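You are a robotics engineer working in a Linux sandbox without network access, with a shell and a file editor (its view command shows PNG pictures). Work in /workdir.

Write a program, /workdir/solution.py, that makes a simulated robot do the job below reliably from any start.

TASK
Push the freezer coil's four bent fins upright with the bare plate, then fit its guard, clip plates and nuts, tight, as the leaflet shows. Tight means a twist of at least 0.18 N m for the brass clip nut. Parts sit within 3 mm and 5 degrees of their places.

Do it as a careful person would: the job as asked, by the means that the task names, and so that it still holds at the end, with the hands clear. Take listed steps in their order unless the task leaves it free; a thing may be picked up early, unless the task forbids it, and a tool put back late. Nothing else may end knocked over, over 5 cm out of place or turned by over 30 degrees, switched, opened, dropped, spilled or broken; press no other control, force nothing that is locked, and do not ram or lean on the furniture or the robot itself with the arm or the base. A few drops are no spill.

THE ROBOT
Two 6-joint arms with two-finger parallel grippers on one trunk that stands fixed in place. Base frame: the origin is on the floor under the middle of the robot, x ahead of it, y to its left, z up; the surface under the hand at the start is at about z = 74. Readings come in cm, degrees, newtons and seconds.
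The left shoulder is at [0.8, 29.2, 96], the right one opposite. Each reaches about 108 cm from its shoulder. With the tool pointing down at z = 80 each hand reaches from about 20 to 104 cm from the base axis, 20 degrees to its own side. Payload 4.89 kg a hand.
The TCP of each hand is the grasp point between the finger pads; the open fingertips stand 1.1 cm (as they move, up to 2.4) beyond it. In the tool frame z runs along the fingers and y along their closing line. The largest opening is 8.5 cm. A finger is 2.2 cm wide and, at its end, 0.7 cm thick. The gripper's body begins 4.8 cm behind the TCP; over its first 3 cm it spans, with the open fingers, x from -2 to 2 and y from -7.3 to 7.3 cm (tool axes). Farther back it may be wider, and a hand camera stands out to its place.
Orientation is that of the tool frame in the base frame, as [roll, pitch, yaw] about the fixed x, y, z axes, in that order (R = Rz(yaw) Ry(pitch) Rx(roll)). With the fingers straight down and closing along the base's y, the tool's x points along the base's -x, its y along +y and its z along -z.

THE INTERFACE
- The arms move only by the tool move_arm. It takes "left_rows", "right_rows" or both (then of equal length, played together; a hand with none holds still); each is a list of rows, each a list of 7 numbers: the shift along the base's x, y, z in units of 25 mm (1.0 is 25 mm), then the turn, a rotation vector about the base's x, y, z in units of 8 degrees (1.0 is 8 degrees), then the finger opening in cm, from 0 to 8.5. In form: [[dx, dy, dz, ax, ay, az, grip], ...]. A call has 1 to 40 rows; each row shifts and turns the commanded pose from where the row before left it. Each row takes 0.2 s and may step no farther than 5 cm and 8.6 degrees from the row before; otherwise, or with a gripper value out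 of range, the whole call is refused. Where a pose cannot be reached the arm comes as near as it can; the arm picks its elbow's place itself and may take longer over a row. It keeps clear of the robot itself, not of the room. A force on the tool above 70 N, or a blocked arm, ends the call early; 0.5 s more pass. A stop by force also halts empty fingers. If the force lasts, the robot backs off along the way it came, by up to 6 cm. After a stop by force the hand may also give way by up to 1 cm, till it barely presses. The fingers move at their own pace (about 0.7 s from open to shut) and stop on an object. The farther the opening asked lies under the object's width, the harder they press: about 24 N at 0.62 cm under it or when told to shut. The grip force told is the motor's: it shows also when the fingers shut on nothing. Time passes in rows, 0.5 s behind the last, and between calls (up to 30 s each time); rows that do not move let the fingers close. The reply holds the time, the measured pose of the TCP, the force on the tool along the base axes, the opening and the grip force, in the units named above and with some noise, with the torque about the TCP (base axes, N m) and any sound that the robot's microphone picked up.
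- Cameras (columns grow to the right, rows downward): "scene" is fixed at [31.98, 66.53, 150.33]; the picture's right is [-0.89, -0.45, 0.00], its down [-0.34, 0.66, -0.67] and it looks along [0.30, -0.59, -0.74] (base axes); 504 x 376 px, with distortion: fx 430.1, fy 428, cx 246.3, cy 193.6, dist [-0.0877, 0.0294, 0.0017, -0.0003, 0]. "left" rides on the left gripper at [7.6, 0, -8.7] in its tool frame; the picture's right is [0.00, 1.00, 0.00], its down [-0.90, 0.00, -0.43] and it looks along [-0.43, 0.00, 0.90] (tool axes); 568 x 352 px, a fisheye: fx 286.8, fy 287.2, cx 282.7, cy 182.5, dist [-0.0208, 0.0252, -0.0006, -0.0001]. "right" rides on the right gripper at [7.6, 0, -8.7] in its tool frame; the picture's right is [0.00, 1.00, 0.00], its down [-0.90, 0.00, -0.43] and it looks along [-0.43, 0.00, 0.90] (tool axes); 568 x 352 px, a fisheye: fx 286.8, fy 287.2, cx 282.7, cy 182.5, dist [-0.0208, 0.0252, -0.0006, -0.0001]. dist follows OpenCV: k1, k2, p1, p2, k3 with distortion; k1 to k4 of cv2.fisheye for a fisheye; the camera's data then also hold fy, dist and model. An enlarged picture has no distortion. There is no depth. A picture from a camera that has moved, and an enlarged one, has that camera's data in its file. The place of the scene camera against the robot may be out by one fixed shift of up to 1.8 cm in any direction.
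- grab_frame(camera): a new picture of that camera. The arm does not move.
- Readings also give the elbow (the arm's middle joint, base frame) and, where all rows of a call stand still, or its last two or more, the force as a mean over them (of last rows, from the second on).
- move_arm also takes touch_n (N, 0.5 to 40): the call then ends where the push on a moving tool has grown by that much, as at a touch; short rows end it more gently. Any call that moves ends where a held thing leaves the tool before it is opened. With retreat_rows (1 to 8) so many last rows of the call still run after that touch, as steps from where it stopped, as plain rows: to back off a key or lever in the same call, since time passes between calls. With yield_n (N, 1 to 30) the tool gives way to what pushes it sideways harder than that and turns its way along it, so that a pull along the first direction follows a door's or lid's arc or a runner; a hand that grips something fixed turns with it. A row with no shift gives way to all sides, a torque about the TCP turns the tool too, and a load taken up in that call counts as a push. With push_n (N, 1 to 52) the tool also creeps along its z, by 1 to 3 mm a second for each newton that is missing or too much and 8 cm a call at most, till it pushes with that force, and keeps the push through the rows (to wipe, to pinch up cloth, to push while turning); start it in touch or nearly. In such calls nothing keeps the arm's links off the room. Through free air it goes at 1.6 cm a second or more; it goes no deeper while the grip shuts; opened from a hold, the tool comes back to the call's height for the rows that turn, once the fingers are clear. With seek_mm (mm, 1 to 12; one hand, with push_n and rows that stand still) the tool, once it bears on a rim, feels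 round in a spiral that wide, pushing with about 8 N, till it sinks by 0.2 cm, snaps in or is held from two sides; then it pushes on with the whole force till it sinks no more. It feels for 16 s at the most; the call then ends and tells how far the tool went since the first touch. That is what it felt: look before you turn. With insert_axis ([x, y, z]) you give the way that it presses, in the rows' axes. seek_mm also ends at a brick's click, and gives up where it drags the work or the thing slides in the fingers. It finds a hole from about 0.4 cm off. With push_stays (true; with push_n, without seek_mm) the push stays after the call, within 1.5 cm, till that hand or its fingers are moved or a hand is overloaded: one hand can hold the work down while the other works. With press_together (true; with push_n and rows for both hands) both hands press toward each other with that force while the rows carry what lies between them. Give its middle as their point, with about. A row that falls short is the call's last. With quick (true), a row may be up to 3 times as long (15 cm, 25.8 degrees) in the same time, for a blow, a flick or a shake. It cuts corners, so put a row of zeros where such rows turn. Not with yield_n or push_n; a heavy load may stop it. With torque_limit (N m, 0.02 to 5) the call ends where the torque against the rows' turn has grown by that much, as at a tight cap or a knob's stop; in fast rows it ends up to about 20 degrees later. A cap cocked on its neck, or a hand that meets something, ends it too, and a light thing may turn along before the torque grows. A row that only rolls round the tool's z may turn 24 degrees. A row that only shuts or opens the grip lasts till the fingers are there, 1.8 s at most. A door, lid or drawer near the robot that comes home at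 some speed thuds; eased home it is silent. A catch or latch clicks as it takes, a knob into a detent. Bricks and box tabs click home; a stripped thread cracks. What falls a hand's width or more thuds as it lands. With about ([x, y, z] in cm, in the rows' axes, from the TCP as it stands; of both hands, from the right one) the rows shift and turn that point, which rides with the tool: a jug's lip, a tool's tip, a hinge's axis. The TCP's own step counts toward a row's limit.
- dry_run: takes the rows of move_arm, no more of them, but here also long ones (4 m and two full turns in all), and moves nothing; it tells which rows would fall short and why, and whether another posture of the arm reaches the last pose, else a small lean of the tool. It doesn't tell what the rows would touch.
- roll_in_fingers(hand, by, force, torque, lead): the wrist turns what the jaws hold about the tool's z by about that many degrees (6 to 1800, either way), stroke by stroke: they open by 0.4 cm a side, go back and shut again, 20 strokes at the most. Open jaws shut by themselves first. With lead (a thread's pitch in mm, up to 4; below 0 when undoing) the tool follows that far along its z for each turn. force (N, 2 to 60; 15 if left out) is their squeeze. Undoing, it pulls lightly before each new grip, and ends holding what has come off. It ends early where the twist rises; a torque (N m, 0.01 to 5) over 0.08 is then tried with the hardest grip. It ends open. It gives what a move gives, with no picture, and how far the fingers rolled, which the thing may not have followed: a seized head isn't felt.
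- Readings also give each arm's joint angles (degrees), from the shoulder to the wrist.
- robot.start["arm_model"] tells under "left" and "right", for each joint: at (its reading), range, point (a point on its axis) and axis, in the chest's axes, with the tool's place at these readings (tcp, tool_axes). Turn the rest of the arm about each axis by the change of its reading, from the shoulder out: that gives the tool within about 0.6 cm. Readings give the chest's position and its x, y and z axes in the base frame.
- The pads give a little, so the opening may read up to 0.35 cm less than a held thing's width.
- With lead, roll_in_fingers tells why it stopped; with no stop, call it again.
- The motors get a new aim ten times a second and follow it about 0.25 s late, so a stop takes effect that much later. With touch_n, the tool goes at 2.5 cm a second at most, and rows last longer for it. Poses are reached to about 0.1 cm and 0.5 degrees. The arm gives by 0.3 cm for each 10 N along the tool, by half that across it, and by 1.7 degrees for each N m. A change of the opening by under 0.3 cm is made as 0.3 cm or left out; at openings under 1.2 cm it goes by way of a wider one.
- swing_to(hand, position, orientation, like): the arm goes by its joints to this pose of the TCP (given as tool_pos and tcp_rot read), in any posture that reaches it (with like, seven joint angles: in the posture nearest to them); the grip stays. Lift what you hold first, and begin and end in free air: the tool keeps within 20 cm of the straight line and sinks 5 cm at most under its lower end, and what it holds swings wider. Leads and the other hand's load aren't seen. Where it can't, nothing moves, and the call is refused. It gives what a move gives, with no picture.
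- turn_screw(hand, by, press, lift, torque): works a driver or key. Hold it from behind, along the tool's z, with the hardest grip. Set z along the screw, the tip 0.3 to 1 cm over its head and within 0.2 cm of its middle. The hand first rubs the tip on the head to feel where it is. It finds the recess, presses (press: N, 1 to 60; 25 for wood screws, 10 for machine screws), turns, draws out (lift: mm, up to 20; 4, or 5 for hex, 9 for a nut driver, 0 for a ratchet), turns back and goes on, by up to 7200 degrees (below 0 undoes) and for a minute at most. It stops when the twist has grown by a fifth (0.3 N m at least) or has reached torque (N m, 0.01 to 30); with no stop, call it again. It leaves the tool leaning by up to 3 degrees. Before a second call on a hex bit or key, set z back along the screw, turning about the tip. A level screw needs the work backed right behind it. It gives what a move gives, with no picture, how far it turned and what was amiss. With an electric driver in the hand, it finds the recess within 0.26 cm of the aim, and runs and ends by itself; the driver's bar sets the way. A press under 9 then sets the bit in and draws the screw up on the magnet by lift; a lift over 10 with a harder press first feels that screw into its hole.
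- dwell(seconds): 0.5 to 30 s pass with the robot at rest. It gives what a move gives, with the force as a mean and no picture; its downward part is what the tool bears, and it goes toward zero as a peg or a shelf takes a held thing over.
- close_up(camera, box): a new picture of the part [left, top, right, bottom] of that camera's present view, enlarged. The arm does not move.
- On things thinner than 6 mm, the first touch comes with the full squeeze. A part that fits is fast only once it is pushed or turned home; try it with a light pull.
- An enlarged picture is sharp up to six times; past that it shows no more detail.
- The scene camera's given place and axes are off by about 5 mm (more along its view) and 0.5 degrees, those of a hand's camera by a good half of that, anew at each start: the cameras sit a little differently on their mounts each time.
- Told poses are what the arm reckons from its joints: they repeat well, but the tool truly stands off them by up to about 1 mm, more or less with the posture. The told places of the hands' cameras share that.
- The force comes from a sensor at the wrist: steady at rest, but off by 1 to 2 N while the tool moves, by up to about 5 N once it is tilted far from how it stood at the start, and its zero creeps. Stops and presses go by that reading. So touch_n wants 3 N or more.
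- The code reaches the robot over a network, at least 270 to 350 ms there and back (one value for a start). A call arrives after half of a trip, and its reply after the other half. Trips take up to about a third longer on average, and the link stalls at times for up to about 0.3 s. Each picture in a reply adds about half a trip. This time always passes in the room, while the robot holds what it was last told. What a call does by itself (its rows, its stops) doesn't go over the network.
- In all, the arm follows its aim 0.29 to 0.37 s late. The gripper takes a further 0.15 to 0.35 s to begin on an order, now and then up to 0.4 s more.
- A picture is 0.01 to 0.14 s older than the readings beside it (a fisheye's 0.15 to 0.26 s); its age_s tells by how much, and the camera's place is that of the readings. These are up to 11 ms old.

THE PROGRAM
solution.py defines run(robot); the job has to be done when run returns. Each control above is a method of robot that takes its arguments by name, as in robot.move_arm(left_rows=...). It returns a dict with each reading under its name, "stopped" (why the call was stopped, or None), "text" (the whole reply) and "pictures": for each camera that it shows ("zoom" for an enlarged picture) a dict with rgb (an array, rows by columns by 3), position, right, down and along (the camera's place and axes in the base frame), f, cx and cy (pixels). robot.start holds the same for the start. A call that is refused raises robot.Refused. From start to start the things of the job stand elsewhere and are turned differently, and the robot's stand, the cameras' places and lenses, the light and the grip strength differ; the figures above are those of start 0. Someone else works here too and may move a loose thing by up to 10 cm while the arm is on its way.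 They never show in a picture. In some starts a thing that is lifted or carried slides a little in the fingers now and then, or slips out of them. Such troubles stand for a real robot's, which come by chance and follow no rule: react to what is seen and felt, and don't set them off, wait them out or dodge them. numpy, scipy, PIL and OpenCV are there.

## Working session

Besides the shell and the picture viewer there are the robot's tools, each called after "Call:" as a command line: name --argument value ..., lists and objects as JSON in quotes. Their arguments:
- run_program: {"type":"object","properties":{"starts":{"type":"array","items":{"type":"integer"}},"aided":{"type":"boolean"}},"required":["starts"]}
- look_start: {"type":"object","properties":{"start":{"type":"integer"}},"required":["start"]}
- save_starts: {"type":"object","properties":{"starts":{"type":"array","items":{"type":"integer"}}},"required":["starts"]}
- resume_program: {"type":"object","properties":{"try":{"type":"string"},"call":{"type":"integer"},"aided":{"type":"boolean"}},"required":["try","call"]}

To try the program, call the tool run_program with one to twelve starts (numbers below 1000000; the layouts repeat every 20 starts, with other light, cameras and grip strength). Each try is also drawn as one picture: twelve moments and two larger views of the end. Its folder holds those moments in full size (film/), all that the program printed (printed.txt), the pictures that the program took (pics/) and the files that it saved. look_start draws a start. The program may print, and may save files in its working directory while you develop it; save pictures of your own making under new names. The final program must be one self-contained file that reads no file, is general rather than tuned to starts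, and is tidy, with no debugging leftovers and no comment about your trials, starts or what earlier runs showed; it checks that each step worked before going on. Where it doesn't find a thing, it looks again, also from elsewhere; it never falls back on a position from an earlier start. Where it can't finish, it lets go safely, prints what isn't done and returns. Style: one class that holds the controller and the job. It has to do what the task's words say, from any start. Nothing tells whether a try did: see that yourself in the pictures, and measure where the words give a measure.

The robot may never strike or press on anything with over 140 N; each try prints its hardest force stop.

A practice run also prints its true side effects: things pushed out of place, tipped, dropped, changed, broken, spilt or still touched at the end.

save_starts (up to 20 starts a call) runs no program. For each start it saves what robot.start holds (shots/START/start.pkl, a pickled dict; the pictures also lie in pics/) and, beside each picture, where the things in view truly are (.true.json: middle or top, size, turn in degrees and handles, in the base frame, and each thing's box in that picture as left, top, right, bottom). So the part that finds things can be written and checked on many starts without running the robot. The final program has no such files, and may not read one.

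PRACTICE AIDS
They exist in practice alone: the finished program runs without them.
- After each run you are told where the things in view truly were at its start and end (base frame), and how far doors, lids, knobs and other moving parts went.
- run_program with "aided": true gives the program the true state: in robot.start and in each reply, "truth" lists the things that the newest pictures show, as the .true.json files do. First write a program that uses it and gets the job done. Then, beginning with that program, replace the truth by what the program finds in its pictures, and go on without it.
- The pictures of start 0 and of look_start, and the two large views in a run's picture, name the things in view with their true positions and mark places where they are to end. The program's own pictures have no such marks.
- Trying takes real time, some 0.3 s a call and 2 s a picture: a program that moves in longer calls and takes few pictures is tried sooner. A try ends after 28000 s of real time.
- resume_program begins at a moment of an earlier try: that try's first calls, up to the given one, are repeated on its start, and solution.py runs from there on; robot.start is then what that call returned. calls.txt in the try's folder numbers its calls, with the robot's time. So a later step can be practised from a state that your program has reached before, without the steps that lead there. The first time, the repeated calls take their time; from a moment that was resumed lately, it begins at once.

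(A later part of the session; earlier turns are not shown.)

View /tmp/a.png

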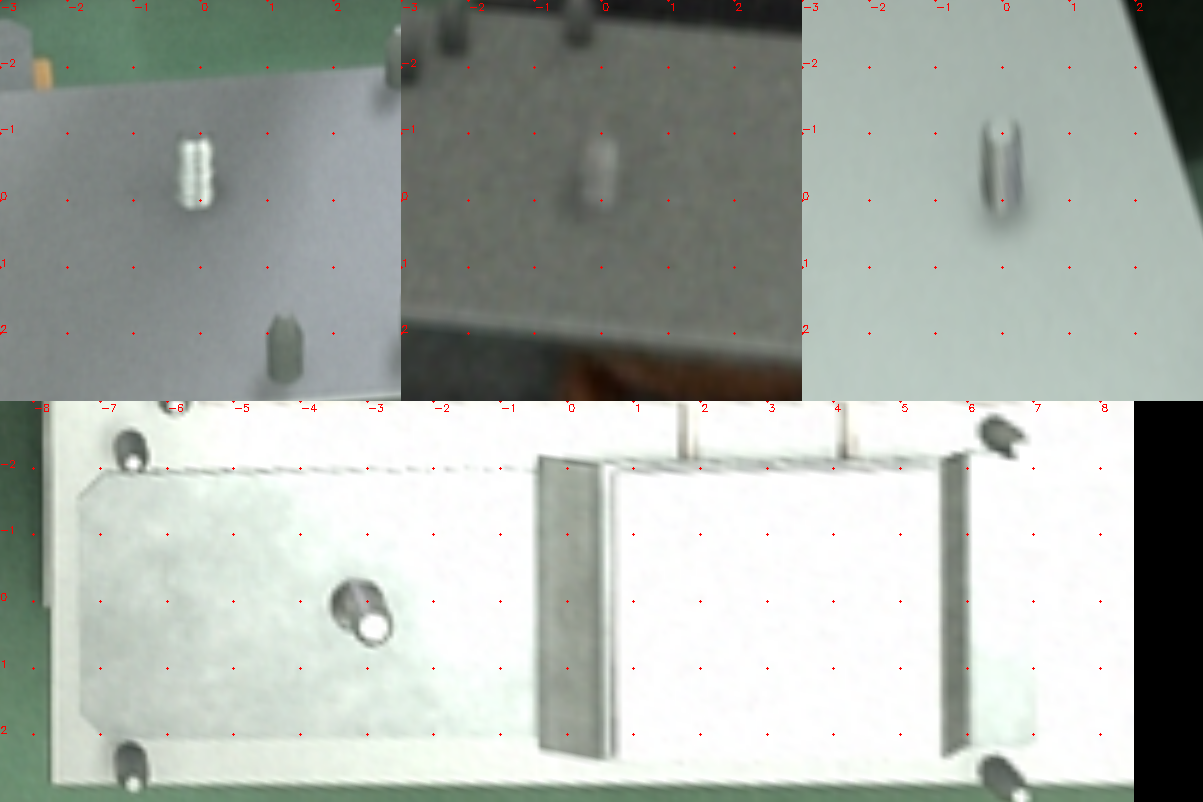

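```bash
cd /workdir && cat dev/p3_vision.py dev/p4_coil.py
```

```text
    # ---- Seeing

    def look(self, hand, points=None):
        """An enlarged picture round some points, or of the camera's whole view."""
        lens = self.lens[hand]
        size = np.array(lens["rgb"].shape[1::-1])
        tool = self.tool(hand)
        box = np.array([[40, 0], size - [40, 0]], float)
        if points is not None:
            camera = tool @ frame(*CAMERA, yaw=90) @ frame(roll=-25.5) @ self.mount[hand]
            rays = carry(inv(camera), points)
            off = np.maximum(norm(rays[:, :2], axis=1, keepdims=True), 1e-6)
            spots = lens["f"] * np.arctan2(off, rays[:, 2:]) * rays[:, :2] / off + [lens["cx"], lens["cy"]]
            low, high = np.clip([spots.min(0), spots.max(0)], *box)
            half = np.maximum((high - low) / 2 + 4, 30)
            box = np.clip([(low + high) / 2 - half, (low + high) / 2 + half], 0, size)
        picture = self.robot.close_up(camera=hand, box=[int(v) for v in box.ravel()])["pictures"]["zoom"]
        camera = np.eye(4)
        camera[:3] = np.column_stack([picture[key] for key in ("right", "down", "along", "position")])
        camera[:3, :3] = Rotation.from_matrix(camera[:3, :3]).as_matrix()
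        return {"hand": hand, "tool": tool, "opening": self.opening(hand), "camera": camera,
                "rgb": picture["rgb"].astype(np.float32), "f": picture["f"],
                "centre": np.array([picture["cx"], picture["cy"]])}

    def view_pose(self, target, distance, yaw=0.0, pitch=0.0, ahead=20.0):
        """The tool pose whose camera has a point at a distance, so many degrees ahead of the tool's z."""
        pose = frame(yaw=yaw, pitch=-pitch) @ DOWN
        ray = np.array([-np.sin(np.radians(ahead)), 0, np.cos(np.radians(ahead))])
        pose[:3, 3] = target - carry(pose, CAMERA + distance * ray)
        return pose

    def visit(self, hand, points, distance, yaw=0.0, pitch=0.0, ahead=20.0, height=100.0):
        """Takes the camera to some points, its yaw counted from the coil's, and looks at them."""
        goal = self.view_pose(points.mean(0), distance, yaw_of(self.coil[hand]) + yaw, pitch, ahead)
        self.travel(hand, self.within_reach(hand, goal), height, 10)
        return self.look(hand, points)

    def project(self, view, points, mount=None):
        """The pixels of points, and their depths."""
        mount = self.mount[view["hand"]] if mount is None else mount
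        rays = carry(inv(view["camera"] @ mount), points)
        depth = np.maximum(rays[..., 2:], 0.1)
        return view["f"] * rays[..., :2] / depth + view["centre"], depth[..., 0]

    def visible(self, view, points):
        """Whether points lie in the picture and clear of the gripper."""
        pixels, _ = self.project(view, points)
        seen = ((pixels > 4) & (pixels < np.array(view["rgb"].shape[1::-1]) - 5)).all(-1)
        into_tool = inv(view["tool"])
        eye = (into_tool @ view["camera"] @ self.mount[view["hand"]])[:3, 3]
        rays = carry(into_tool, points) - eye
        gap = view["opening"] / 2
        tip = 2.5 - 1.3 * (gap / 4.25) ** 3
        for x in (2.0, 1.1, 0.0, -1.1):
            share = (x - eye[0]) / np.minimum(rays[..., 0], -1e-6)
            y, z = np.abs(eye[1] + share * rays[..., 1]), eye[2] + share * rays[..., 2]
            links = (z < tip - 3.7) & (y > np.interp(z, (-7.3, tip - 3.7), (0.5, gap - 0.15)))
            pads = (z < tip) & (y > gap - 0.15) & (y < gap + 1.4) & (abs(x) < 1.5)
            seen &= ~((share < 1) & (links | pads | (z < -4.6)))
        return seen

    def plan_view(self, view, plane, half, cell):
        """A picture redrawn on a plane (columns along its x), and where it is valid."""
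        x, y = np.meshgrid(*[np.arange(-h, h + cell / 2, cell) for h in half])
        points = carry(plane, np.stack([x, y, 0 * x], -1))
        return sample(view["rgb"], self.project(view, points)[0]), self.visible(view, points)

    def directions(self, image, wire):
        """Which way the edges (or bright wires of a width in pixels) run, as doubled-angle vectors."""
        image = cv2.GaussianBlur(np.log(image + 25), (0, 0), max(0.8, wire / 2))
        if wire:
            grey = image.mean(2) * max(0.8, wire / 2) ** 2 / 4
            xx, yy, xy = (cv2.Sobel(grey, -1, *order) for order in ((2, 0), (0, 2), (1, 1)))
            field = np.dstack([yy - xx, -2 * xy]) * (xx + yy < 0)[..., None]
            return field / (norm(field, axis=2, keepdims=True) + 0.03)
        gx, gy = cv2.Sobel(image, -1, 1, 0) / 8, cv2.Sobel(image, -1, 0, 1) / 8
        field = np.dstack([(gx * gx - gy * gy).mean(2), (2 * gx * gy).mean(2)])
        return field / ((gx * gx + gy * gy).mean(2)[..., None] + 0.04 ** 2)

    def search(self, view, model, plane, half, yaws, cell, count=1):
        """The best places of a flat outline on a plane, as (score, pose)."""
        margin = norm(model[:, :2], axis=1).max() + 2 * cell
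        pad = int(np.ceil(margin / cell))
        half = np.ceil(np.array(half) / cell) * cell
        image, valid = self.plan_view(view, plane, half + pad * cell, cell)
        field = self.directions(image, model[0, 6] / cell) * valid[..., None]
        field = cv2.GaussianBlur(field.astype(np.float32), (0, 0), 0.8)
        shares = np.linspace(0.1, 0.9, 9)[:, None, None]
        scores = []
        for yaw in yaws:
            a, b = carry(frame(yaw=yaw), model[:, :3]), carry(frame(yaw=yaw), model[:, 3:6])
            angle = 2 * np.arctan2(b[:, 1] - a[:, 1], b[:, 0] - a[:, 0])
            weights = -np.column_stack([np.cos(angle), np.sin(angle)]) / (len(model) * len(shares))
            spots = np.rint((a + shares * (b - a)) / cell).astype(int) + pad
            template = np.zeros((2 * pad + 1, 2 * pad + 1, 2), np.float32)
            np.add.at(template, (spots[..., 1], spots[..., 0]), weights)
            scores.append(cv2.matchTemplate(field, template, cv2.TM_CCORR))
        scores, found = np.array(scores), []
        for _ in range(count):
            turn, row, column = np.unravel_index(scores.argmax(), scores.shape)
            place = frame(column * cell - half[0], row * cell - half[1], 0, yaws[turn])
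            found.append((scores.max(), plane @ place))
            near = pad // 2 + 1
            scores[:, max(0, row - near):row + near, max(0, column - near):column + near] = -1
        return found

    def trace(self, view, model, pose, reach):
        """Finds each visible piece of an outline within reach (cm) of where the pose puts it.

        Returns the pieces' middles on the thing, and their pixels, normals and contrasts.
        """
        middles = (model[:, :3] + model[:, 3:6]) / 2
        seen = self.visible(view, carry(pose, middles))
        model, middles = model[seen], middles[seen]
        if not len(model):
            return middles, np.zeros((0, 2)), np.zeros((0, 2)), np.zeros(0)
        a, b = (self.project(view, carry(pose, ends))[0] for ends in (model[:, :3], model[:, 3:6]))
        centres, depth = self.project(view, carry(pose, middles))
        scale = view["f"] / np.median(depth)
        normals = (b - a)[:, ::-1] * [-1, 1] / (norm(b - a, axis=1, keepdims=True) + 1e-9)
        reach = max(reach * scale, 2.0)
        span = np.ceil(reach + 4 + 1.5 * scale * model[:, 6].max())
        steps = np.arange(-span, span + 0.1, 0.5)
        lines = a[:, None] + np.linspace(0.1, 0.9, 7)[:, None] * (b - a)[:, None]
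        profiles = sample(view["rgb"], lines[:, :, None] + steps[:, None] * normals[:, None, None]).mean(1)
        answers = 4 * norm(gaussian_filter1d(profiles, 1.8, axis=1, order=1), axis=2)
        for wire in set(model[:, 6]) - {0.0}:
            chosen, width = model[:, 6] == wire, max(1.6, 0.9 * wire * scale)
            answers[chosen] = -3 * width ** 2 * gaussian_filter1d(profiles[chosen].mean(2), width, order=2)
        peaks = (answers > np.roll(answers, 1, 1)) & (answers >= np.roll(answers, -1, 1)) & (abs(steps) <= reach)
        merit = np.where(peaks, answers, 0) * np.exp(-(steps / reach) ** 2)
        best, each = merit.argmax(1).clip(1, len(steps) - 2), np.arange(len(model))
        before, peak, after = (answers[each, best + k] for k in (-1, 0, 1))
        offsets = steps[best] + 0.25 * (before - after) / np.minimum(before - 2 * peak + after, -1e-6)
        return middles, centres + offsets[:, None] * normals, normals, np.where(merit.max(1) > 0, peak, 0)

    def fit(self, views, model, pose, spread, reaches, calibrate=False):
        """Fits an outline to pictures. Returns its pose and the share of it that was confirmed.

        spread is the doubt about the given pose along and about its own axes. With calibrate
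        the camera's seat on the hand is fitted too.
        """
        hand = views[0]["hand"]
        spread, step = np.array(spread, float), np.zeros(6)
        if calibrate:
            spread = np.r_[spread, 0.4, 0.4, 0.4, 0.3, 0.3, 0.3]
            step = np.r_[step, self.mount[hand][:3, 3], turn_of(self.mount[hand])]

        def misses(step):
            mount = nudge(step[6:]) if calibrate else None
            placed = pose @ nudge(step)
            return np.concatenate([((self.project(view, carry(placed, points), mount)[0] - pixels)
                                    * normals).sum(1) for view, (points, pixels, normals, _) in zip(views, traces)])

        for reach in reaches:
            traces = [self.trace(view, model, pose @ nudge(step), reach) for view in views]
            clear = np.concatenate([trace[3] for trace in traces]) > 8
            if clear.sum() < 6:
                return pose, 0.0
            pixel = norm(views[0]["camera"][:3, 3] - pose[:3, 3]) / views[0]["f"]
            scale = max(0.6, 0.25 * reach / pixel)
            for _ in range(4):
                now = misses(step)
                slopes = np.column_stack([(misses(step + 1e-4 * unit) - now) / 1e-4 for unit in np.eye(len(step))])
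                weighted = slopes.T * clear / (scale ** 2 + now ** 2)
                step = step - np.linalg.solve(weighted @ slopes + np.diag(spread ** -2.0),
                                              weighted @ now + step / spread ** 2)
            if calibrate:
                self.mount[hand] = nudge(step[6:])
        confirmed = clear & (abs(misses(step)) < max(1.2, 0.04 / pixel))
        return pose @ nudge(step), confirmed.sum() / max(len(confirmed), 0.4 * len(model) * len(views))

    def sight_held(self):
        """Corrects the held part's place in the fingers."""
        part = self.part
        pose = self.tool(part.hand) @ self.held
        view = self.look(part.hand, corners(pose, part.outline))
        pose, share = self.fit([view], part.outline, pose, part.doubt, (0.5, 0.25, 0.1))
        if share < 0.45 or not self.holding():
            raise Unfinished(f"the {part.name} slipped in the fingers")
        self.held = inv(view["tool"]) @ pose

    # ---- Finding a flat part in any pose

    def edge_field(self, view, wire, blur):
        """The directions of a picture's edges or wires, blurred by so many cm."""
        scale = view["f"] / SEARCH_DISTANCE
        field = cv2.GaussianBlur(np.float32(self.directions(view["rgb"], wire * scale)), (0, 0), blur * scale)
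        return np.pad(field[1:-1, 1:-1], ((1, 1), (1, 1), (0, 0)))

    def agreement(self, views, fields, starts, ends):
        """How well each row of pieces in space lies along the edges in some pictures."""
        scores = []
        for view, field in zip(views, fields):
            a, b = self.project(view, starts)[0], self.project(view, ends)[0]
            angle = 2 * np.arctan2(b[..., 1] - a[..., 1], b[..., 0] - a[..., 0], dtype=np.float32)
            found = sample(field, (a + b) / 2)
            scores.append(np.clip(-found[..., 0] * np.cos(angle) - found[..., 1] * np.sin(angle), 0, 0.4).mean(-1))
        return np.mean(scores, 0)

    def edge_rays(self, view, field):
        """A camera's place, and its rays to the ends of the straight edges that have a plain side."""
        scale = view["f"] / SEARCH_DISTANCE
        found = cv2.createLineSegmentDetector().detect(np.uint8(view["rgb"].mean(2)))[0]
        rays = []
        for ends in [] if found is None else found.reshape(-1, 2, 2):
            length = norm(ends[1] - ends[0]) / scale
            aside = np.linspace(0.5, 1.5, 8)[:, None, None] * (ends[1] - ends[0])[::-1] * [-1, 1] / length
            strips = (sample(field, np.linspace(*ends, 9) + side * aside) for side in (1, -1))
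            if length > 2.2 and min(norm(strip, axis=2).mean() for strip in strips) < 0.15:
                rays.append(np.c_[(ends - view["centre"]) / view["f"], (1, 1)])
        camera = view["camera"] @ self.mount[view["hand"]]
        return camera[:3, 3], np.reshape(rays, (-1, 2, 3)) @ camera[:3, :3].T

    def edges_in_space(self, views, spot):
        """The ends of the straight edges that some pictures show round a spot, the surest first."""
        fields = [self.edge_field(view, 0, 0.04) for view in views]
        sights = [self.edge_rays(view, field) for view, field in zip(views, fields)]
        planes = np.vstack([np.cross(rays[:, 0], rays[:, 1]) for _, rays in sights])
        eyes = np.vstack([np.tile(eye, (len(rays), 1)) for eye, rays in sights])
        found = []
        for eye, pair in zip(eyes, np.vstack([rays for _, rays in sights])):
            depths = (planes * (eyes - eye)).sum(1, keepdims=True) / (planes @ pair.T + 1e-9)
            edges = eye + depths[..., None] * pair
            edges = edges[(abs(edges - spot - (0, 0, 5)) < (18, 18, 11)).all((1, 2))]
            if len(edges):
                stops = np.linspace(edges[:, 0], edges[:, 1], 13, axis=1)
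                scores = self.agreement(views, fields, stops[:, :-1], stops[:, 1:])
                found.append((scores.max(), edges[scores.argmax()]))
        kept = []
        for _, edge in sorted(found, key=lambda answer: -answer[0]):
            if all(min(norm(edge - other), norm(edge - other[::-1])) > 1 for other in kept):
                kept.append(edge)
        return kept

    def poses_on_edge(self, part, edge):
        """The poses above the bench that lay one of a part's long edges along an edge in space."""
        along, poses = frame_along(edge), []
        rolls = np.arange(0, 360, 26 / np.median(np.ptp(part.outline[:, :3], axis=0)))
        turns = along @ np.array([frame(yaw=yaw, roll=roll) for yaw in (0, 180) for roll in rolls])
        for own in np.array(part.edges):
            room = abs(norm(own[1] - own[0]) - norm(edge[1] - edge[0])) / 2 + 0.4
            laid = turns @ inv(frame_along(own))
            poses += [frame(*slide * along[:3, 0]) @ laid for slide in np.arange(-room, room, 0.4)]
        poses = np.vstack(poses)
        lowest = (poses[:, 2, :3] @ part.outline[:, :3].T).min(1) + poses[:, 2, 3]
        return poses[(poses[:, 2, 2] >= np.cos(np.radians(part.steepest))) & (lowest > FLANGE_HEIGHT + BENCH_TOP - 0.5)]

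    def locate(self, part, views, spot):
        """The poses at which some pictures show a part round a spot, the surest first."""
        def roughness(poses):
            if not part.plain:
                return np.zeros(len(poses))
            points = np.array([carry(pose, part.plain) for pose in poses])
            return np.mean([norm(sample(field, self.project(view, points)[0]), axis=2).mean(1)
                            for view, field in zip(views, fields)], 0)

        fields = [self.edge_field(view, part.outline[0, 6], 0.12) for view in views]
        pieces = part.outline[::len(part.outline) // 28]
        guesses = []
        for edge in self.edges_in_space(views, spot)[:120]:
            poses = self.poses_on_edge(part, edge)
            if len(poses):
                ends = pieces[:, :6].reshape(-1, 3) @ poses[:, :3, :3].transpose(0, 2, 1) + poses[:, None, :3, 3]
                scores = self.agreement(views, fields, ends[:, ::2], ends[:, 1::2])
                best = np.argsort(scores)[-20:]
                scores = scores[best] - 0.5 * roughness(poses[best])
                guesses.append((scores.max(), poses[best[scores.argmax()]]))
        crosswise = abs((part.outline[:, 3:6] - part.outline[:, :3]) @ frame_along(part.edges[0])[:3, 0]) < 0.1
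        found = []
        for _, pose in sorted(guesses, key=lambda guess: -guess[0])[:30]:
            pose, share = self.fit(views, part.outline, pose, (0.5, 0.5, 0.5, 4, 4, 4), (0.5, 0.3, 0.15))
            _, cross_share = self.fit(views, part.outline[crosswise], pose, [0.001] * 6, (0.15,))
            found.append((min(share, cross_share + 0.2) - roughness([pose])[0], pose))
        kept = []
        for score, pose in sorted(found, key=lambda answer: -answer[0]):
            places = [corners(other, part.outline, 0) for other in (pose, *kept)]
            if score > 0.55 and all(directed_hausdorff(places[0], other)[0] > 3.5 for other in places[1:]):
                kept.append(pose)
        self.log("locate", part.name, [(round(float(c), 2), np.round(corners(inv(self.coil[part.hand]) @ p, part.outline).mean(0), 1).tolist(), round(tilt_of(p))) for c, p in sorted({round(c, 2): p for c, p in found}.items())[::-1][:5]])
        return kept

    def find(self, part, taken=()):
        """The poses of the parts of a kind at the first lookout that shows any away from the taken clip places."""
        coil = self.coil[part.hand]
        for x, y in self.lost + part.lookouts:
            area = carry(coil @ frame(x, y, -3), rectangle(16, 16)[:4])
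            views = [self.visit(part.hand, area, SEARCH_DISTANCE, yaw, 12, 14, 102) for yaw in (110, -110, 0)]
            poses = [pose for pose in self.locate(part, views, area.mean(0))
                     if all(directed_hausdorff(corners(pose, part.outline, 0),
                                               corners(coil @ place, CLIP.outline, 0))[0] > 1.2 for place in taken)]
            if poses:
                return poses
        raise Unfinished(f"no loose {part.name} was found")

    # ---- The coil

    def spot_coil(self, hand):
        """The coil's rough pose, from high above the bench."""
        for x, y in ((44, 0), (58, 0), (44, 25), (44, -25), (58, 25), (58, -25), (34, 0)):
            self.travel(hand, self.within_reach(hand, frame(x, y, 114) @ DOWN), 105, 10)
            view = self.look(hand)
            plane = frame(x + 14, y, FLANGE_HEIGHT)
            for _, pose in self.search(view, FLANGES, plane, (26, 26), np.arange(-44, 45, 2.0), 0.25, 2):
                near = self.look(hand, corners(pose, FLANGES, 2))
                pose, share = self.fit([near], FLANGES, pose, (1, 1, 1, 0.5, 0.5, 2), (0.8, 0.4, 0.2))
                if share > 0.6 and self.fit([near], FINS, pose, [0.05] * 6, (0.15,))[1] > 0.3:
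                    return pose
        raise Unfinished("the coil was not found")

    def survey(self, hand):
        """Measures the coil's pose and the camera's seat from views all round."""
        coil = next(iter(self.coil.values())) if self.coil else self.spot_coil(hand)
        views = []
        for side, yaw, pitch, distance in ((0, 0, 0, 33), (-10, 0, 0, 23), (10, 0, 0, 23), (0, 30, 15, 28),
                                           (0, 85, 0, 30), (0, 0, -18, 30), (0, -85, 0, 30)):
            goal = self.view_pose(carry(coil, (0, side, 0)), distance, yaw_of(coil) + yaw, pitch)
            self.travel(hand, self.within_reach(hand, goal), 94, 10)
            views.append(self.look(hand, corners(coil, FLANGES, 1.5)))
            level = frame(*coil[:2, 3], FLANGE_HEIGHT, yaw_of(coil))
            if len(views) == 1:
                level = self.search(views[0], FLANGES, level, (2.5, 2.5), np.arange(-3, 3.1), 0.15)[0][1]
            coil, _ = self.fit(views, FLANGES, level, (1, 1, 0.2, 0.1, 0.1, 1), (0.6, 0.3), True)
        coil, share = self.fit(views, COIL, coil, (1, 1, 0.2, 0.1, 0.1, 1), (0.15, 0.1), True)
        if share < 0.6:
            raise Unfinished(f"the coil could not be measured with the {hand} camera")
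        self.coil[hand] = coil
        self.bias[hand] = inv(self.slide_coil(views[0])[0]) @ coil

    def knows_coil(self, hand):
        return hand in self.coil

    def slide_coil(self, view):
        return self.fit([view], FLANGES, self.coil[view["hand"]], (0.5, 0.5, 0.001, 0.001, 0.001, 1), (0.3, 0.15, 0.1))

    def check_coil(self, hand):
        """Follows the coil if it has shifted since it was measured."""
        coil, share = self.slide_coil(self.visit(hand, corners(self.coil[hand], FLANGES, 1.5), 33, height=94))
        if share > 0.5:
            self.coil[hand] = coil @ self.bias[hand]
        else:
            self.survey(hand)
```

```bash
cd /workdir && cat dev/p5_fins.py dev/p6_parts.py dev/p8_job.py; cat dev/hook.py dev/build.sh dev/lg.sh
```

```text
    # ---- The bare plate

    def standing_plate(self):
        """The bare plate's pose if it is seen standing in its slot, else None."""
        standing = self.coil["right"] @ SLOT @ frame(z=-SLOT_DEPTH, roll=-1)
        showing = BARE_PLATE.outline[BARE_PLATE.outline[:, (2, 5)].min(1) > SLOT_DEPTH]
        views = [self.visit("right", corners(standing, showing, 1.5), 24, yaw, 25, 22, 102) for yaw in (-50, 50)]
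        plate, share = self.fit(views, showing, standing, (0.3, 0.2, 0.1, 2, 1, 1), (0.6, 0.3, 0.15))
        return plate if share > 0.4 else None

    def return_bare_plate(self):
        slot = self.coil["right"] @ SLOT
        self.travel("right", slot @ frame(0, 0.8, 1.5) @ inv(self.held))
        if self.part is FALLEN_PLATE:
            self.sight_held()
        view = self.look("right", corners(slot, HOLDER))
        slot, _ = self.fit([view], HOLDER, slot, (0.2, 0.2, 0.02, 0.01, 0.01, 0.5), (0.4, 0.2, 0.1))
        for offset in sorted(np.arange(-0.6, 0.61, 0.1), key=abs):
            self.go("right", slot @ frame(0, offset, 0.4) @ inv(self.held), 3)
            if self.lower("right", slot @ frame(0, offset, -0.7) @ inv(self.held), 0) < 0.15:
                if self.lower("right", slot @ frame(0, offset, -SLOT_DEPTH) @ inv(self.held), speed=1.5) < 2:
                    return self.release("right", self.part.opening, 9)
            self.go("right", slot @ frame(0, offset, 0.4) @ inv(self.held), 3)
        raise Unfinished("the bare plate did not go back into its slot")

    def take_bare_plate(self):
        """Takes the bare plate by its upper end; if it has fallen over, it is first stood in its slot."""
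        plate = self.standing_plate()
        if plate is None:
            plate = self.find(BARE_PLATE, STANDS)[0]
            if tilt_of(plate) > 60 or self.awkwardness("right", plate @ BLADE_HOLD, BARE_PLATE.opening) > 3:
                self.take(FALLEN_PLATE, plate, [(SLOT @ frame(z=-SLOT_DEPTH), 0)])
                self.sight_held()
                self.return_bare_plate()
                plate = self.standing_plate()
        if plate is None:
            raise Unfinished("the bare plate does not stand in its slot")
        self.travel("right", plate @ BLADE_HOLD @ frame(z=-7), 102)
        self.pick(BARE_PLATE, plate, plate @ BLADE_HOLD)
        self.shift("right", (0, 0, 2), 3)
        self.go("right", frame(z=max(0, FLANGE_HEIGHT - 2 - plate[2, 3])) @ self.aim["right"], 8)

    def sight_blade(self):
        """Corrects the blade's place across the fingers, from its dark edge-on shape against a flange."""
        plate = self.tool("right") @ self.held
        view = self.look("right", carry(plate, [(-2, y, z) for y in (-1, 1) for z in (-1, 7.5)]))
        grey = cv2.GaussianBlur(np.log(view["rgb"] + 25), (0, 0), 1.2)
        slopes = np.gradient(grey, axis=1)
        side = np.sign((inv(plate) @ view["camera"] @ self.mount["right"])[1, 3])
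        sides = np.array([np.linspace((-2, -0.05 * side, 0.5), (-2, -0.05 * side, 7), 20),
                          np.linspace((-1.5, 0.05 * side, 0), (1.4, 0.05 * side, 0), 20)])
        tries = [frame(0, y, 11, roll=roll) @ frame(z=-11)
                 for y in np.arange(-0.15, 0.16, 0.03) for roll in np.arange(-3, 3.01, 0.06)]
        pixels, _ = self.project(view, np.array([carry(plate @ step, sides) for step in tries]))
        edges = side * sample(slopes, pixels).mean(axis=(2, 3))
        contrast = edges[:, 1] - edges[:, 0]
        self.held = self.held @ tries[contrast.argmax()]

    def watch_blade(self):
        """Corrects the blade's place along the fingers' faces, from what the left camera sees."""
        tool = self.coil["left"] @ inv(self.coil["right"]) @ self.tool("right")
        view = self.look("left", corners(tool @ self.held @ frame(z=-1.5), BARE_PLATE.outline, 3))
        slips = [tool @ frame(z=slide, pitch=turn) @ self.held for slide in range(5) for turn in (0, -7, 7, -14, 14)]
        plate, share = max((self.fit([view], BARE_PLATE.outline, slip, (0.5, 0.01, 0.5, 0.05, 3, 0.05), (0.8, 0.4, 0.15))
                            for slip in slips), key=lambda answer: answer[1])
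        if share > 0.3:
            self.held = inv(tool) @ plate
        if share <= 0.3 or not self.holding() or norm((self.held - inv(BLADE_HOLD))[:3, 3]) > 1.3:
            raise Unfinished("the bare plate slipped in the fingers")

    def measure_blade(self):
        """Shows the bare plate to both cameras, over the left flange, to learn how it sits in the fingers."""
        self.travel("right", self.coil["right"] @ frame(-2, 12.6, 2.2, pitch=-10, roll=8) @ inv(self.held))
        self.sight_blade()
        self.watch_blade()

    # ---- The fins

    def bent_flaps(self):
        """The flaps whose tops the left camera does not see in line with their fins."""
        view = self.look("left", corners(self.coil["left"], FINS))
        coil, _ = self.fit([view], FINS, self.coil["left"], [0.1] * 6, (0.2, 0.1))
        bent = []
        for x, y, side in FLAPS:
            flap, share = self.fit([view], FLAP, coil @ frame(x, y), (0.01, 0.3, 0.01, 0.01, 0.01, 0.01), (0.25, 0.1))
            if share < 0.6 or abs((inv(coil) @ flap)[1, 3] - y) > 0.06:
                bent.append((x, y, side))
        return bent

    def push_flap(self, x, y, side, press):
        """Slips the blade in behind a flap, and pushes till it also meets the straight part of the fin."""
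        def blade(along, across, z=-1.15):
            return self.coil["right"] @ frame(x - np.sign(x) * along, y + side * across, z) @ inv(self.held)

        self.travel("right", blade(5.2, 0.5, 0.8))
        if self.lower("right", blade(5.2, 0.5), 0, 1.5) < 0.2:
            self.move("right", blade(5.2, 0.92), 1.0)
            if not self.move("right", blade(1.4, 0.92), 1.5, touch_n=4):
                self.move("right", blade(1.4, 0.085 - press), 0.6)
                self.move("right", blade(1.4, 0.5), 1.5)
        self.shift("right", (0, 0, 3.5), 4)

    def straighten_fins(self):
        self.take_bare_plate()
        try:
            watch = self.view_pose(carry(self.coil["left"], (-1, 12.6, 7)), 38, yaw_of(self.coil["left"]) - 90, 33, 10)
            self.travel("left", self.within_reach("left", watch), 110, 10)
            self.watch_blade()
            for press in (0.25, 0.33, 0.41):
                for flap in self.bent:
                    self.measure_blade()
                    self.push_flap(*flap, press)
                self.measure_blade()
                self.go("right", self.coil["right"] @ frame(-11.5, -24, 2.5) @ inv(self.held))
                self.bent = self.bent_flaps()
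                if not self.bent:
                    break
        finally:
            if self.holding():
                self.return_bare_plate()

    def fins_done(self):
        return not self.bent and self.standing_plate() is not None

    # ---- The guard and the clip plates

    def take(self, part, pose, places):
        """Picks up a flat part so that it can go to one of some (place, cost) pairs. Returns that place."""
        def cost(choice):
            (hold, hold_cost), (place, place_cost) = choice
            ends = (end @ hold @ frame(z=-0.9) for end in (pose, self.coil[hand] @ place))
            return hold_cost + place_cost + sum(self.awkwardness(hand, end, part.opening) for end in ends)

        hand = part.hand
        (hold, _), (place, _) = choice = min(product(part.holds, places), key=cost)
        self.log("take", part.name, "cost %.1f" % cost(choice), "hold", hold[:3, 3], turn_of(hold @ DOWN), "place", place[:3, 3])
        self.travel(hand, pose @ hold @ frame(z=-6), 95)
        view = self.look(hand, corners(pose, part.outline))
        pose, share = self.fit([view], part.outline, pose, (0.1, 0.1, 0.07, 0.7, 0.7, 1), (0.4, 0.2, 0.1))
        if share < 0.5:
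            raise Unfinished(f"the {part.name} is no longer where it was seen")
        self.set_grip(hand, part.opening)
        self.go(hand, pose @ hold @ frame(z=-3))
        self.pick(part, pose, pose @ hold)
        return self.coil[hand] @ place

    def set_down(self, place, heights, opening):
        """Carries the held part over a place, sights it at falling heights, and sets it down."""
        part = self.part
        self.travel(part.hand, place @ frame(z=heights[0]) @ inv(self.held), 88.5)
        for height in heights[1:]:
            self.sight_held()
            self.go(part.hand, place @ frame(z=height) @ inv(self.held), 4)
        short = self.lower(part.hand, place @ inv(self.held), 0.3 * (part is GUARD))
        self.log("short", short)
        if short > 0.35:
            self.shift(part.hand, (0, 0, 1.5), 3)
            raise Unfinished(f"the {part.name} met something above its place")
        self.release(part.hand, opening, 5)

    def seated(self, part, seat, distance):
        """Whether the camera sees a part in its seat."""
        seat = self.coil[part.hand] @ seat
        view = self.visit(part.hand, corners(seat, part.outline), distance, 0, -10, 12, 90)
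        pose, share = self.fit([view], part.outline, seat, (0.5, 0.5, 0.5, 2, 2, 2), (0.5, 0.25, 0.1))
        error = inv(seat) @ pose
        return share > 0.45 and norm(error[:2, 3]) < 0.22 and abs(error[2, 3]) < 0.3 and norm(turn_of(error)) < 2.5

    def fit_guard(self):
        self.boxes.add(STANDING_PLATE_BOX)
        self.check_coil("left")
        seat = self.take(GUARD, self.find(GUARD)[0], [(GUARD_SEAT @ frame(yaw=turn), 0) for turn in (0, 180)])
        self.sight_held()
        self.set_down(seat, (1.8, 1.1, 1.0), GUARD.opening)

    def guard_seated(self):
        return self.seated(GUARD, GUARD_SEAT, 28)

    def fit_clip(self, number):
        self.boxes.add(GUARD_TAB_BOX)
        self.check_coil("right")
        coil = self.coil["right"]
        clip = max(self.find(CLIP, STUDS[:number]), key=lambda pose: carry(inv(coil) @ pose, (3, 0, 0)) @ (0, 0.03, 1))
        place = self.take(CLIP, clip, [(STUDS[number], 0)] + [(rest, 5) for rest in CLIP_RESTS])
        self.sight_held()
        if any(norm(inv(coil) @ clip - stand) < 2 for stand in STANDS):
            # Crosswise to the edges that it passes over, a plate that falls stays the right way up.
            for y, z, speed in ((-26, -1.6, 8), (-26, 3.4, 8), (-8, 3.4, 15)):
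                self.go("right", coil @ frame(3, y, z, 90) @ frame(-3.35) @ inv(self.held), speed)
        self.set_down(place @ frame(z=CLIP_FALL), (1.7, 1.1), 4.9)

    def clip_seated(self, number):
        return self.seated(CLIP, STUDS[number], 22)

    # ---- The job

    def attempt(self, hand, action, *arguments):
        """Does something with one hand, the other out of its way. After a mishap the hand lets go."""
        mishaps = Unfinished, self.robot.Refused
        try:
            self.park(OTHER[hand])
            return action(*arguments)
        except mishaps as mishap:
            print(f"Mishap: {mishap}.")
            self.log("MISHAP", mishap)
            with suppress(*mishaps):
                self.let_go(hand)

    def persist(self, hand, step, check, *arguments):
        """Does a step, and again from a fresh look while its check fails. Returns whether it worked."""
        self.lost, self.missed = [], []
        for _ in range(6):
            self.attempt(hand, step, *arguments)
            if self.attempt(hand, check, *arguments):
                return True
        return False

    def work(self):
        steps = {"finding the coil with the left camera": ("left", self.survey, self.knows_coil, "left"),
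                 "finding the coil with the right camera": ("right", self.survey, self.knows_coil, "right"),
                 "straightening the fins and putting the bare plate back": ("right", self.straighten_fins, self.fins_done),
                 "fitting the guard": ("left", self.fit_guard, self.guard_seated),
                 "fitting the left clip plate": ("right", self.fit_clip, self.clip_seated, 0),
                 "fitting the right clip plate": ("right", self.fit_clip, self.clip_seated, 1),
                 "tightening the left nut": ("right", self.fit_nut, self.nut_tight, 0),
                 "tightening the right nut": ("right", self.fit_nut, self.nut_tight, 1)}
        done = list(takewhile(lambda name: self.persist(*steps[name]), steps))
        undone = [name for name, (hand, _, check, *arguments) in steps.items()
                  if name not in done or not self.attempt(hand, check, *arguments)]
        for hand in SIDES:
            self.attempt(hand, self.park, hand)
        print(f"Not done: {'; '.join(undone)}." if undone else "The job is done.")


def run(robot):
    CoilFitter(robot).work()

# ======== development hooks
import pickle, base64, time
from PIL import Image as _Im
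np.set_printoptions(precision=2,suppress=True,linewidth=170)
class Stop(Exception): pass
class Dev(CoilFitter):
    quiet=False; stepno=0; done_steps=0; skip=(); last=99; drops={}; gone=0; due=None
    def __init__(s,robot,saved=None):
        s.logf=open('log.txt','w'); s.nv=0; s.calls=0; s.views=[]
        class W:
            def __getattr__(w,k):
                a=getattr(robot,k)
                if k=='Refused' or not callable(a): return a
                def f(**kw):
                    s.calls+=1; r=a(**kw)
                    if k!='close_up' and k!='grab_frame':
                        h=kw.get('hand') or ('left' if 'left_rows' in kw else 'right')
                        opts={a:b for a,b in kw.items() if not a.endswith('_rows') and a!='hand'}
                        extra=[l for l in r['text'].split('\n') if not l.startswith(('time_s','left_','right_','chest','left joints','right joints'))]
                        if k!='dry_run': s.log('   .',k[:4],h[0],opts or '',np.array(r[h+'_tool_pos']),np.array(r[h+'_tcp_rot']),'F',r[h+'_contact_force'],'T',r[h+'_ft_torque'],'op',r[h+'_opening'],r[h+'_gripper_force'],r['stopped'] or '',extra or '')
                    return r
                return f
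        if saved:
            s.__dict__.update(pickle.loads(base64.b64decode(saved))); s.robot=W(); s.state=dict(robot.start)
            for l in s.lens.values(): l['rgb']=np.zeros(l['rgb'],np.uint8)
        else: super().__init__(W())
    def log(s,*a): print(s.calls,'%.0fs'%getattr(s,'state',{}).get('time_s',0),*a,file=s.logf,flush=True)
    def checkpoint(s,name):
        d={k:v for k,v in s.__dict__.items() if k not in('robot','state','logf','views','stepno','skip','last','drops')}
        d['lens']={h:{**{k:l[k] for k in('f','cx','cy')},'rgb':l['rgb'].shape} for h,l in s.lens.items()}
        open(f'ck_{name}.txt','w').write(base64.b64encode(pickle.dumps(d)).decode()); s.log('CHECKPOINT',name)
    def look(s,hand,points=None):
        v=super().look(hand,points); s.nv+=1; v['n']=s.nv
        pickle.dump({**v,'rgb':cv2.imencode('.png',v['rgb'].astype(np.uint8))[1],'mount':s.mount[hand],'coil':s.coil.get(hand)},open(f'v{s.nv:03d}.pkl','wb'))
        s.log('look',hand,s.nv); return v
    def fit(s,views,model,pose,spread,reaches,calibrate=False):
        P,sh=super().fit(views,model,pose,spread,reaches,calibrate)
        if s.quiet: return P,sh
        name=([k for k,v in globals().items() if (v is model or getattr(v,'outline',0) is model) and k.isupper()]+['?'])[0]
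        d=inv(pose)@P
        s.log('fit',name,[v['n'] for v in views],'share %.2f'%sh,'at',P[:3,3],'yaw %.2f'%yaw_of(P),'step',d[:3,3],turn_of(d),('mount '+str(s.mount[views[0]['hand']][:3,3])+str(turn_of(s.mount[views[0]['hand']]))) if calibrate else '')
        pickle.dump((name,model,P),open(f'f{views[-1]["n"]:03d}.pkl','ab'))
        return P,sh
    def search(s,view,model,*a,**k):
        r=super().search(view,model,*a,**k)
        s.log('search',view['n'],[(round(float(c),2),np.round(p[:2,3],1).tolist(),round(yaw_of(p))) for c,p in r]); return r
    def persist(s,hand,step,check,*a):
        s.stepno+=1
        if s.stepno<=s.done_steps or s.stepno in s.skip: return True
        if s.stepno>s.last: raise Stop
        r=super().persist(hand,step,check,*a)
        if r: s.done_steps=s.stepno; s.checkpoint(str(s.stepno))
        return r
    def locate(s,part,views,spot):
        s.quiet=True; t=time.time()
        try: r=super().locate(part,views,spot)
        finally: s.quiet=False
        s.log('LOCATE',part.name,[v['n'] for v in views],spot.round(2).tolist(),len(r),'%.0fs'%(time.time()-t))
        for i,P in enumerate(r): pickle.dump((str(i),part.outline,P),open(f'f{views[-1]["n"]:03d}.pkl','ab'))
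        return r
    def watch_blade(s):
        s.quiet=True; sh=[]; f=s.fit
        def g(*a):
            r=f(*a); sh.append(round(float(r[1]),2)); return r
        s.fit=g
        try: super().watch_blade()
        finally:
            s.quiet=False; del s.fit; s.log('watch',np.reshape(sh,(5,5)).max(1),s.held[:3,3],turn_of(s.held@DOWN))
            pickle.dump(('b',BARE_PLATE.outline,s.coil["left"]@inv(s.coil["right"])@s.tool("right")@s.held),open(f'f{s.nv:03d}.pkl','ab'))
    def pick(s,part,pose,grasp):
        s.gone=0; L=s.drops.get(part.name); s.due=L.pop(0) if L else None
        return super().pick(part,pose,grasp)
    def play(s,hand,rows,**o):
        if s.due is not None and s.part and s.part.hand==hand:
            for i,r in enumerate(rows):
                s.gone+=2.5*norm(r[:3])
                if s.gone>s.due:
                    s.due=None; op=s.opening(hand)+1.3; g=s.grip[hand]
                    super().play(hand,[[*r[:6],g if k<i-1 else op] for k,r in enumerate(rows[:i+1])]+[[0,0,0,0,0,0,op]]*5)
                    s.log('INJECTED',s.part.name,(inv(s.coil[hand])@s.tool(hand))[:3,3])
                    super().play(hand,[[0,0,0,0,0,0,g]]*4)
                    raise Unfinished('injected drop of '+s.part.name)
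        return super().play(hand,rows,**o)
def dev_run(robot,**k):
    s=Dev(robot,SAVED); s.__dict__.update(k)
    try: s.work()
    except Stop: s.park('left'); s.park('right'); print('STOP')
    print(s.calls,s.state['time_s'])
def rng_of(robot): return np.random.default_rng(int(robot.start['pictures']['left']['rgb'].sum()) if 'left' in robot.start.get('pictures',{}) else None)
#!/bin/bash
# usage: build.sh experiment.py [checkpoint file]
cd /workdir
{ cat dev/p[0-9]_*.py dev/hook.py; if [ -n "$2" ]; then echo "SAVED='$(cat $2)'"; else echo "SAVED=None"; fi; cat $1; } > solution.py
python3 -m py_compile solution.py
#!/bin/bash
# lg.sh run from to
awk -v a=$2 -v b=$3 '$1>=a&&$1<=b' /workdir/runs/$1/log.txt | grep -v ' look ' | sed 's/stopped in row.*/STOP/; s/ T \[[^]]*\]//; s/  */ /g; s/{.touch_n.: [0-9.]*}/t/' | cut -c1-${4:-150}
```

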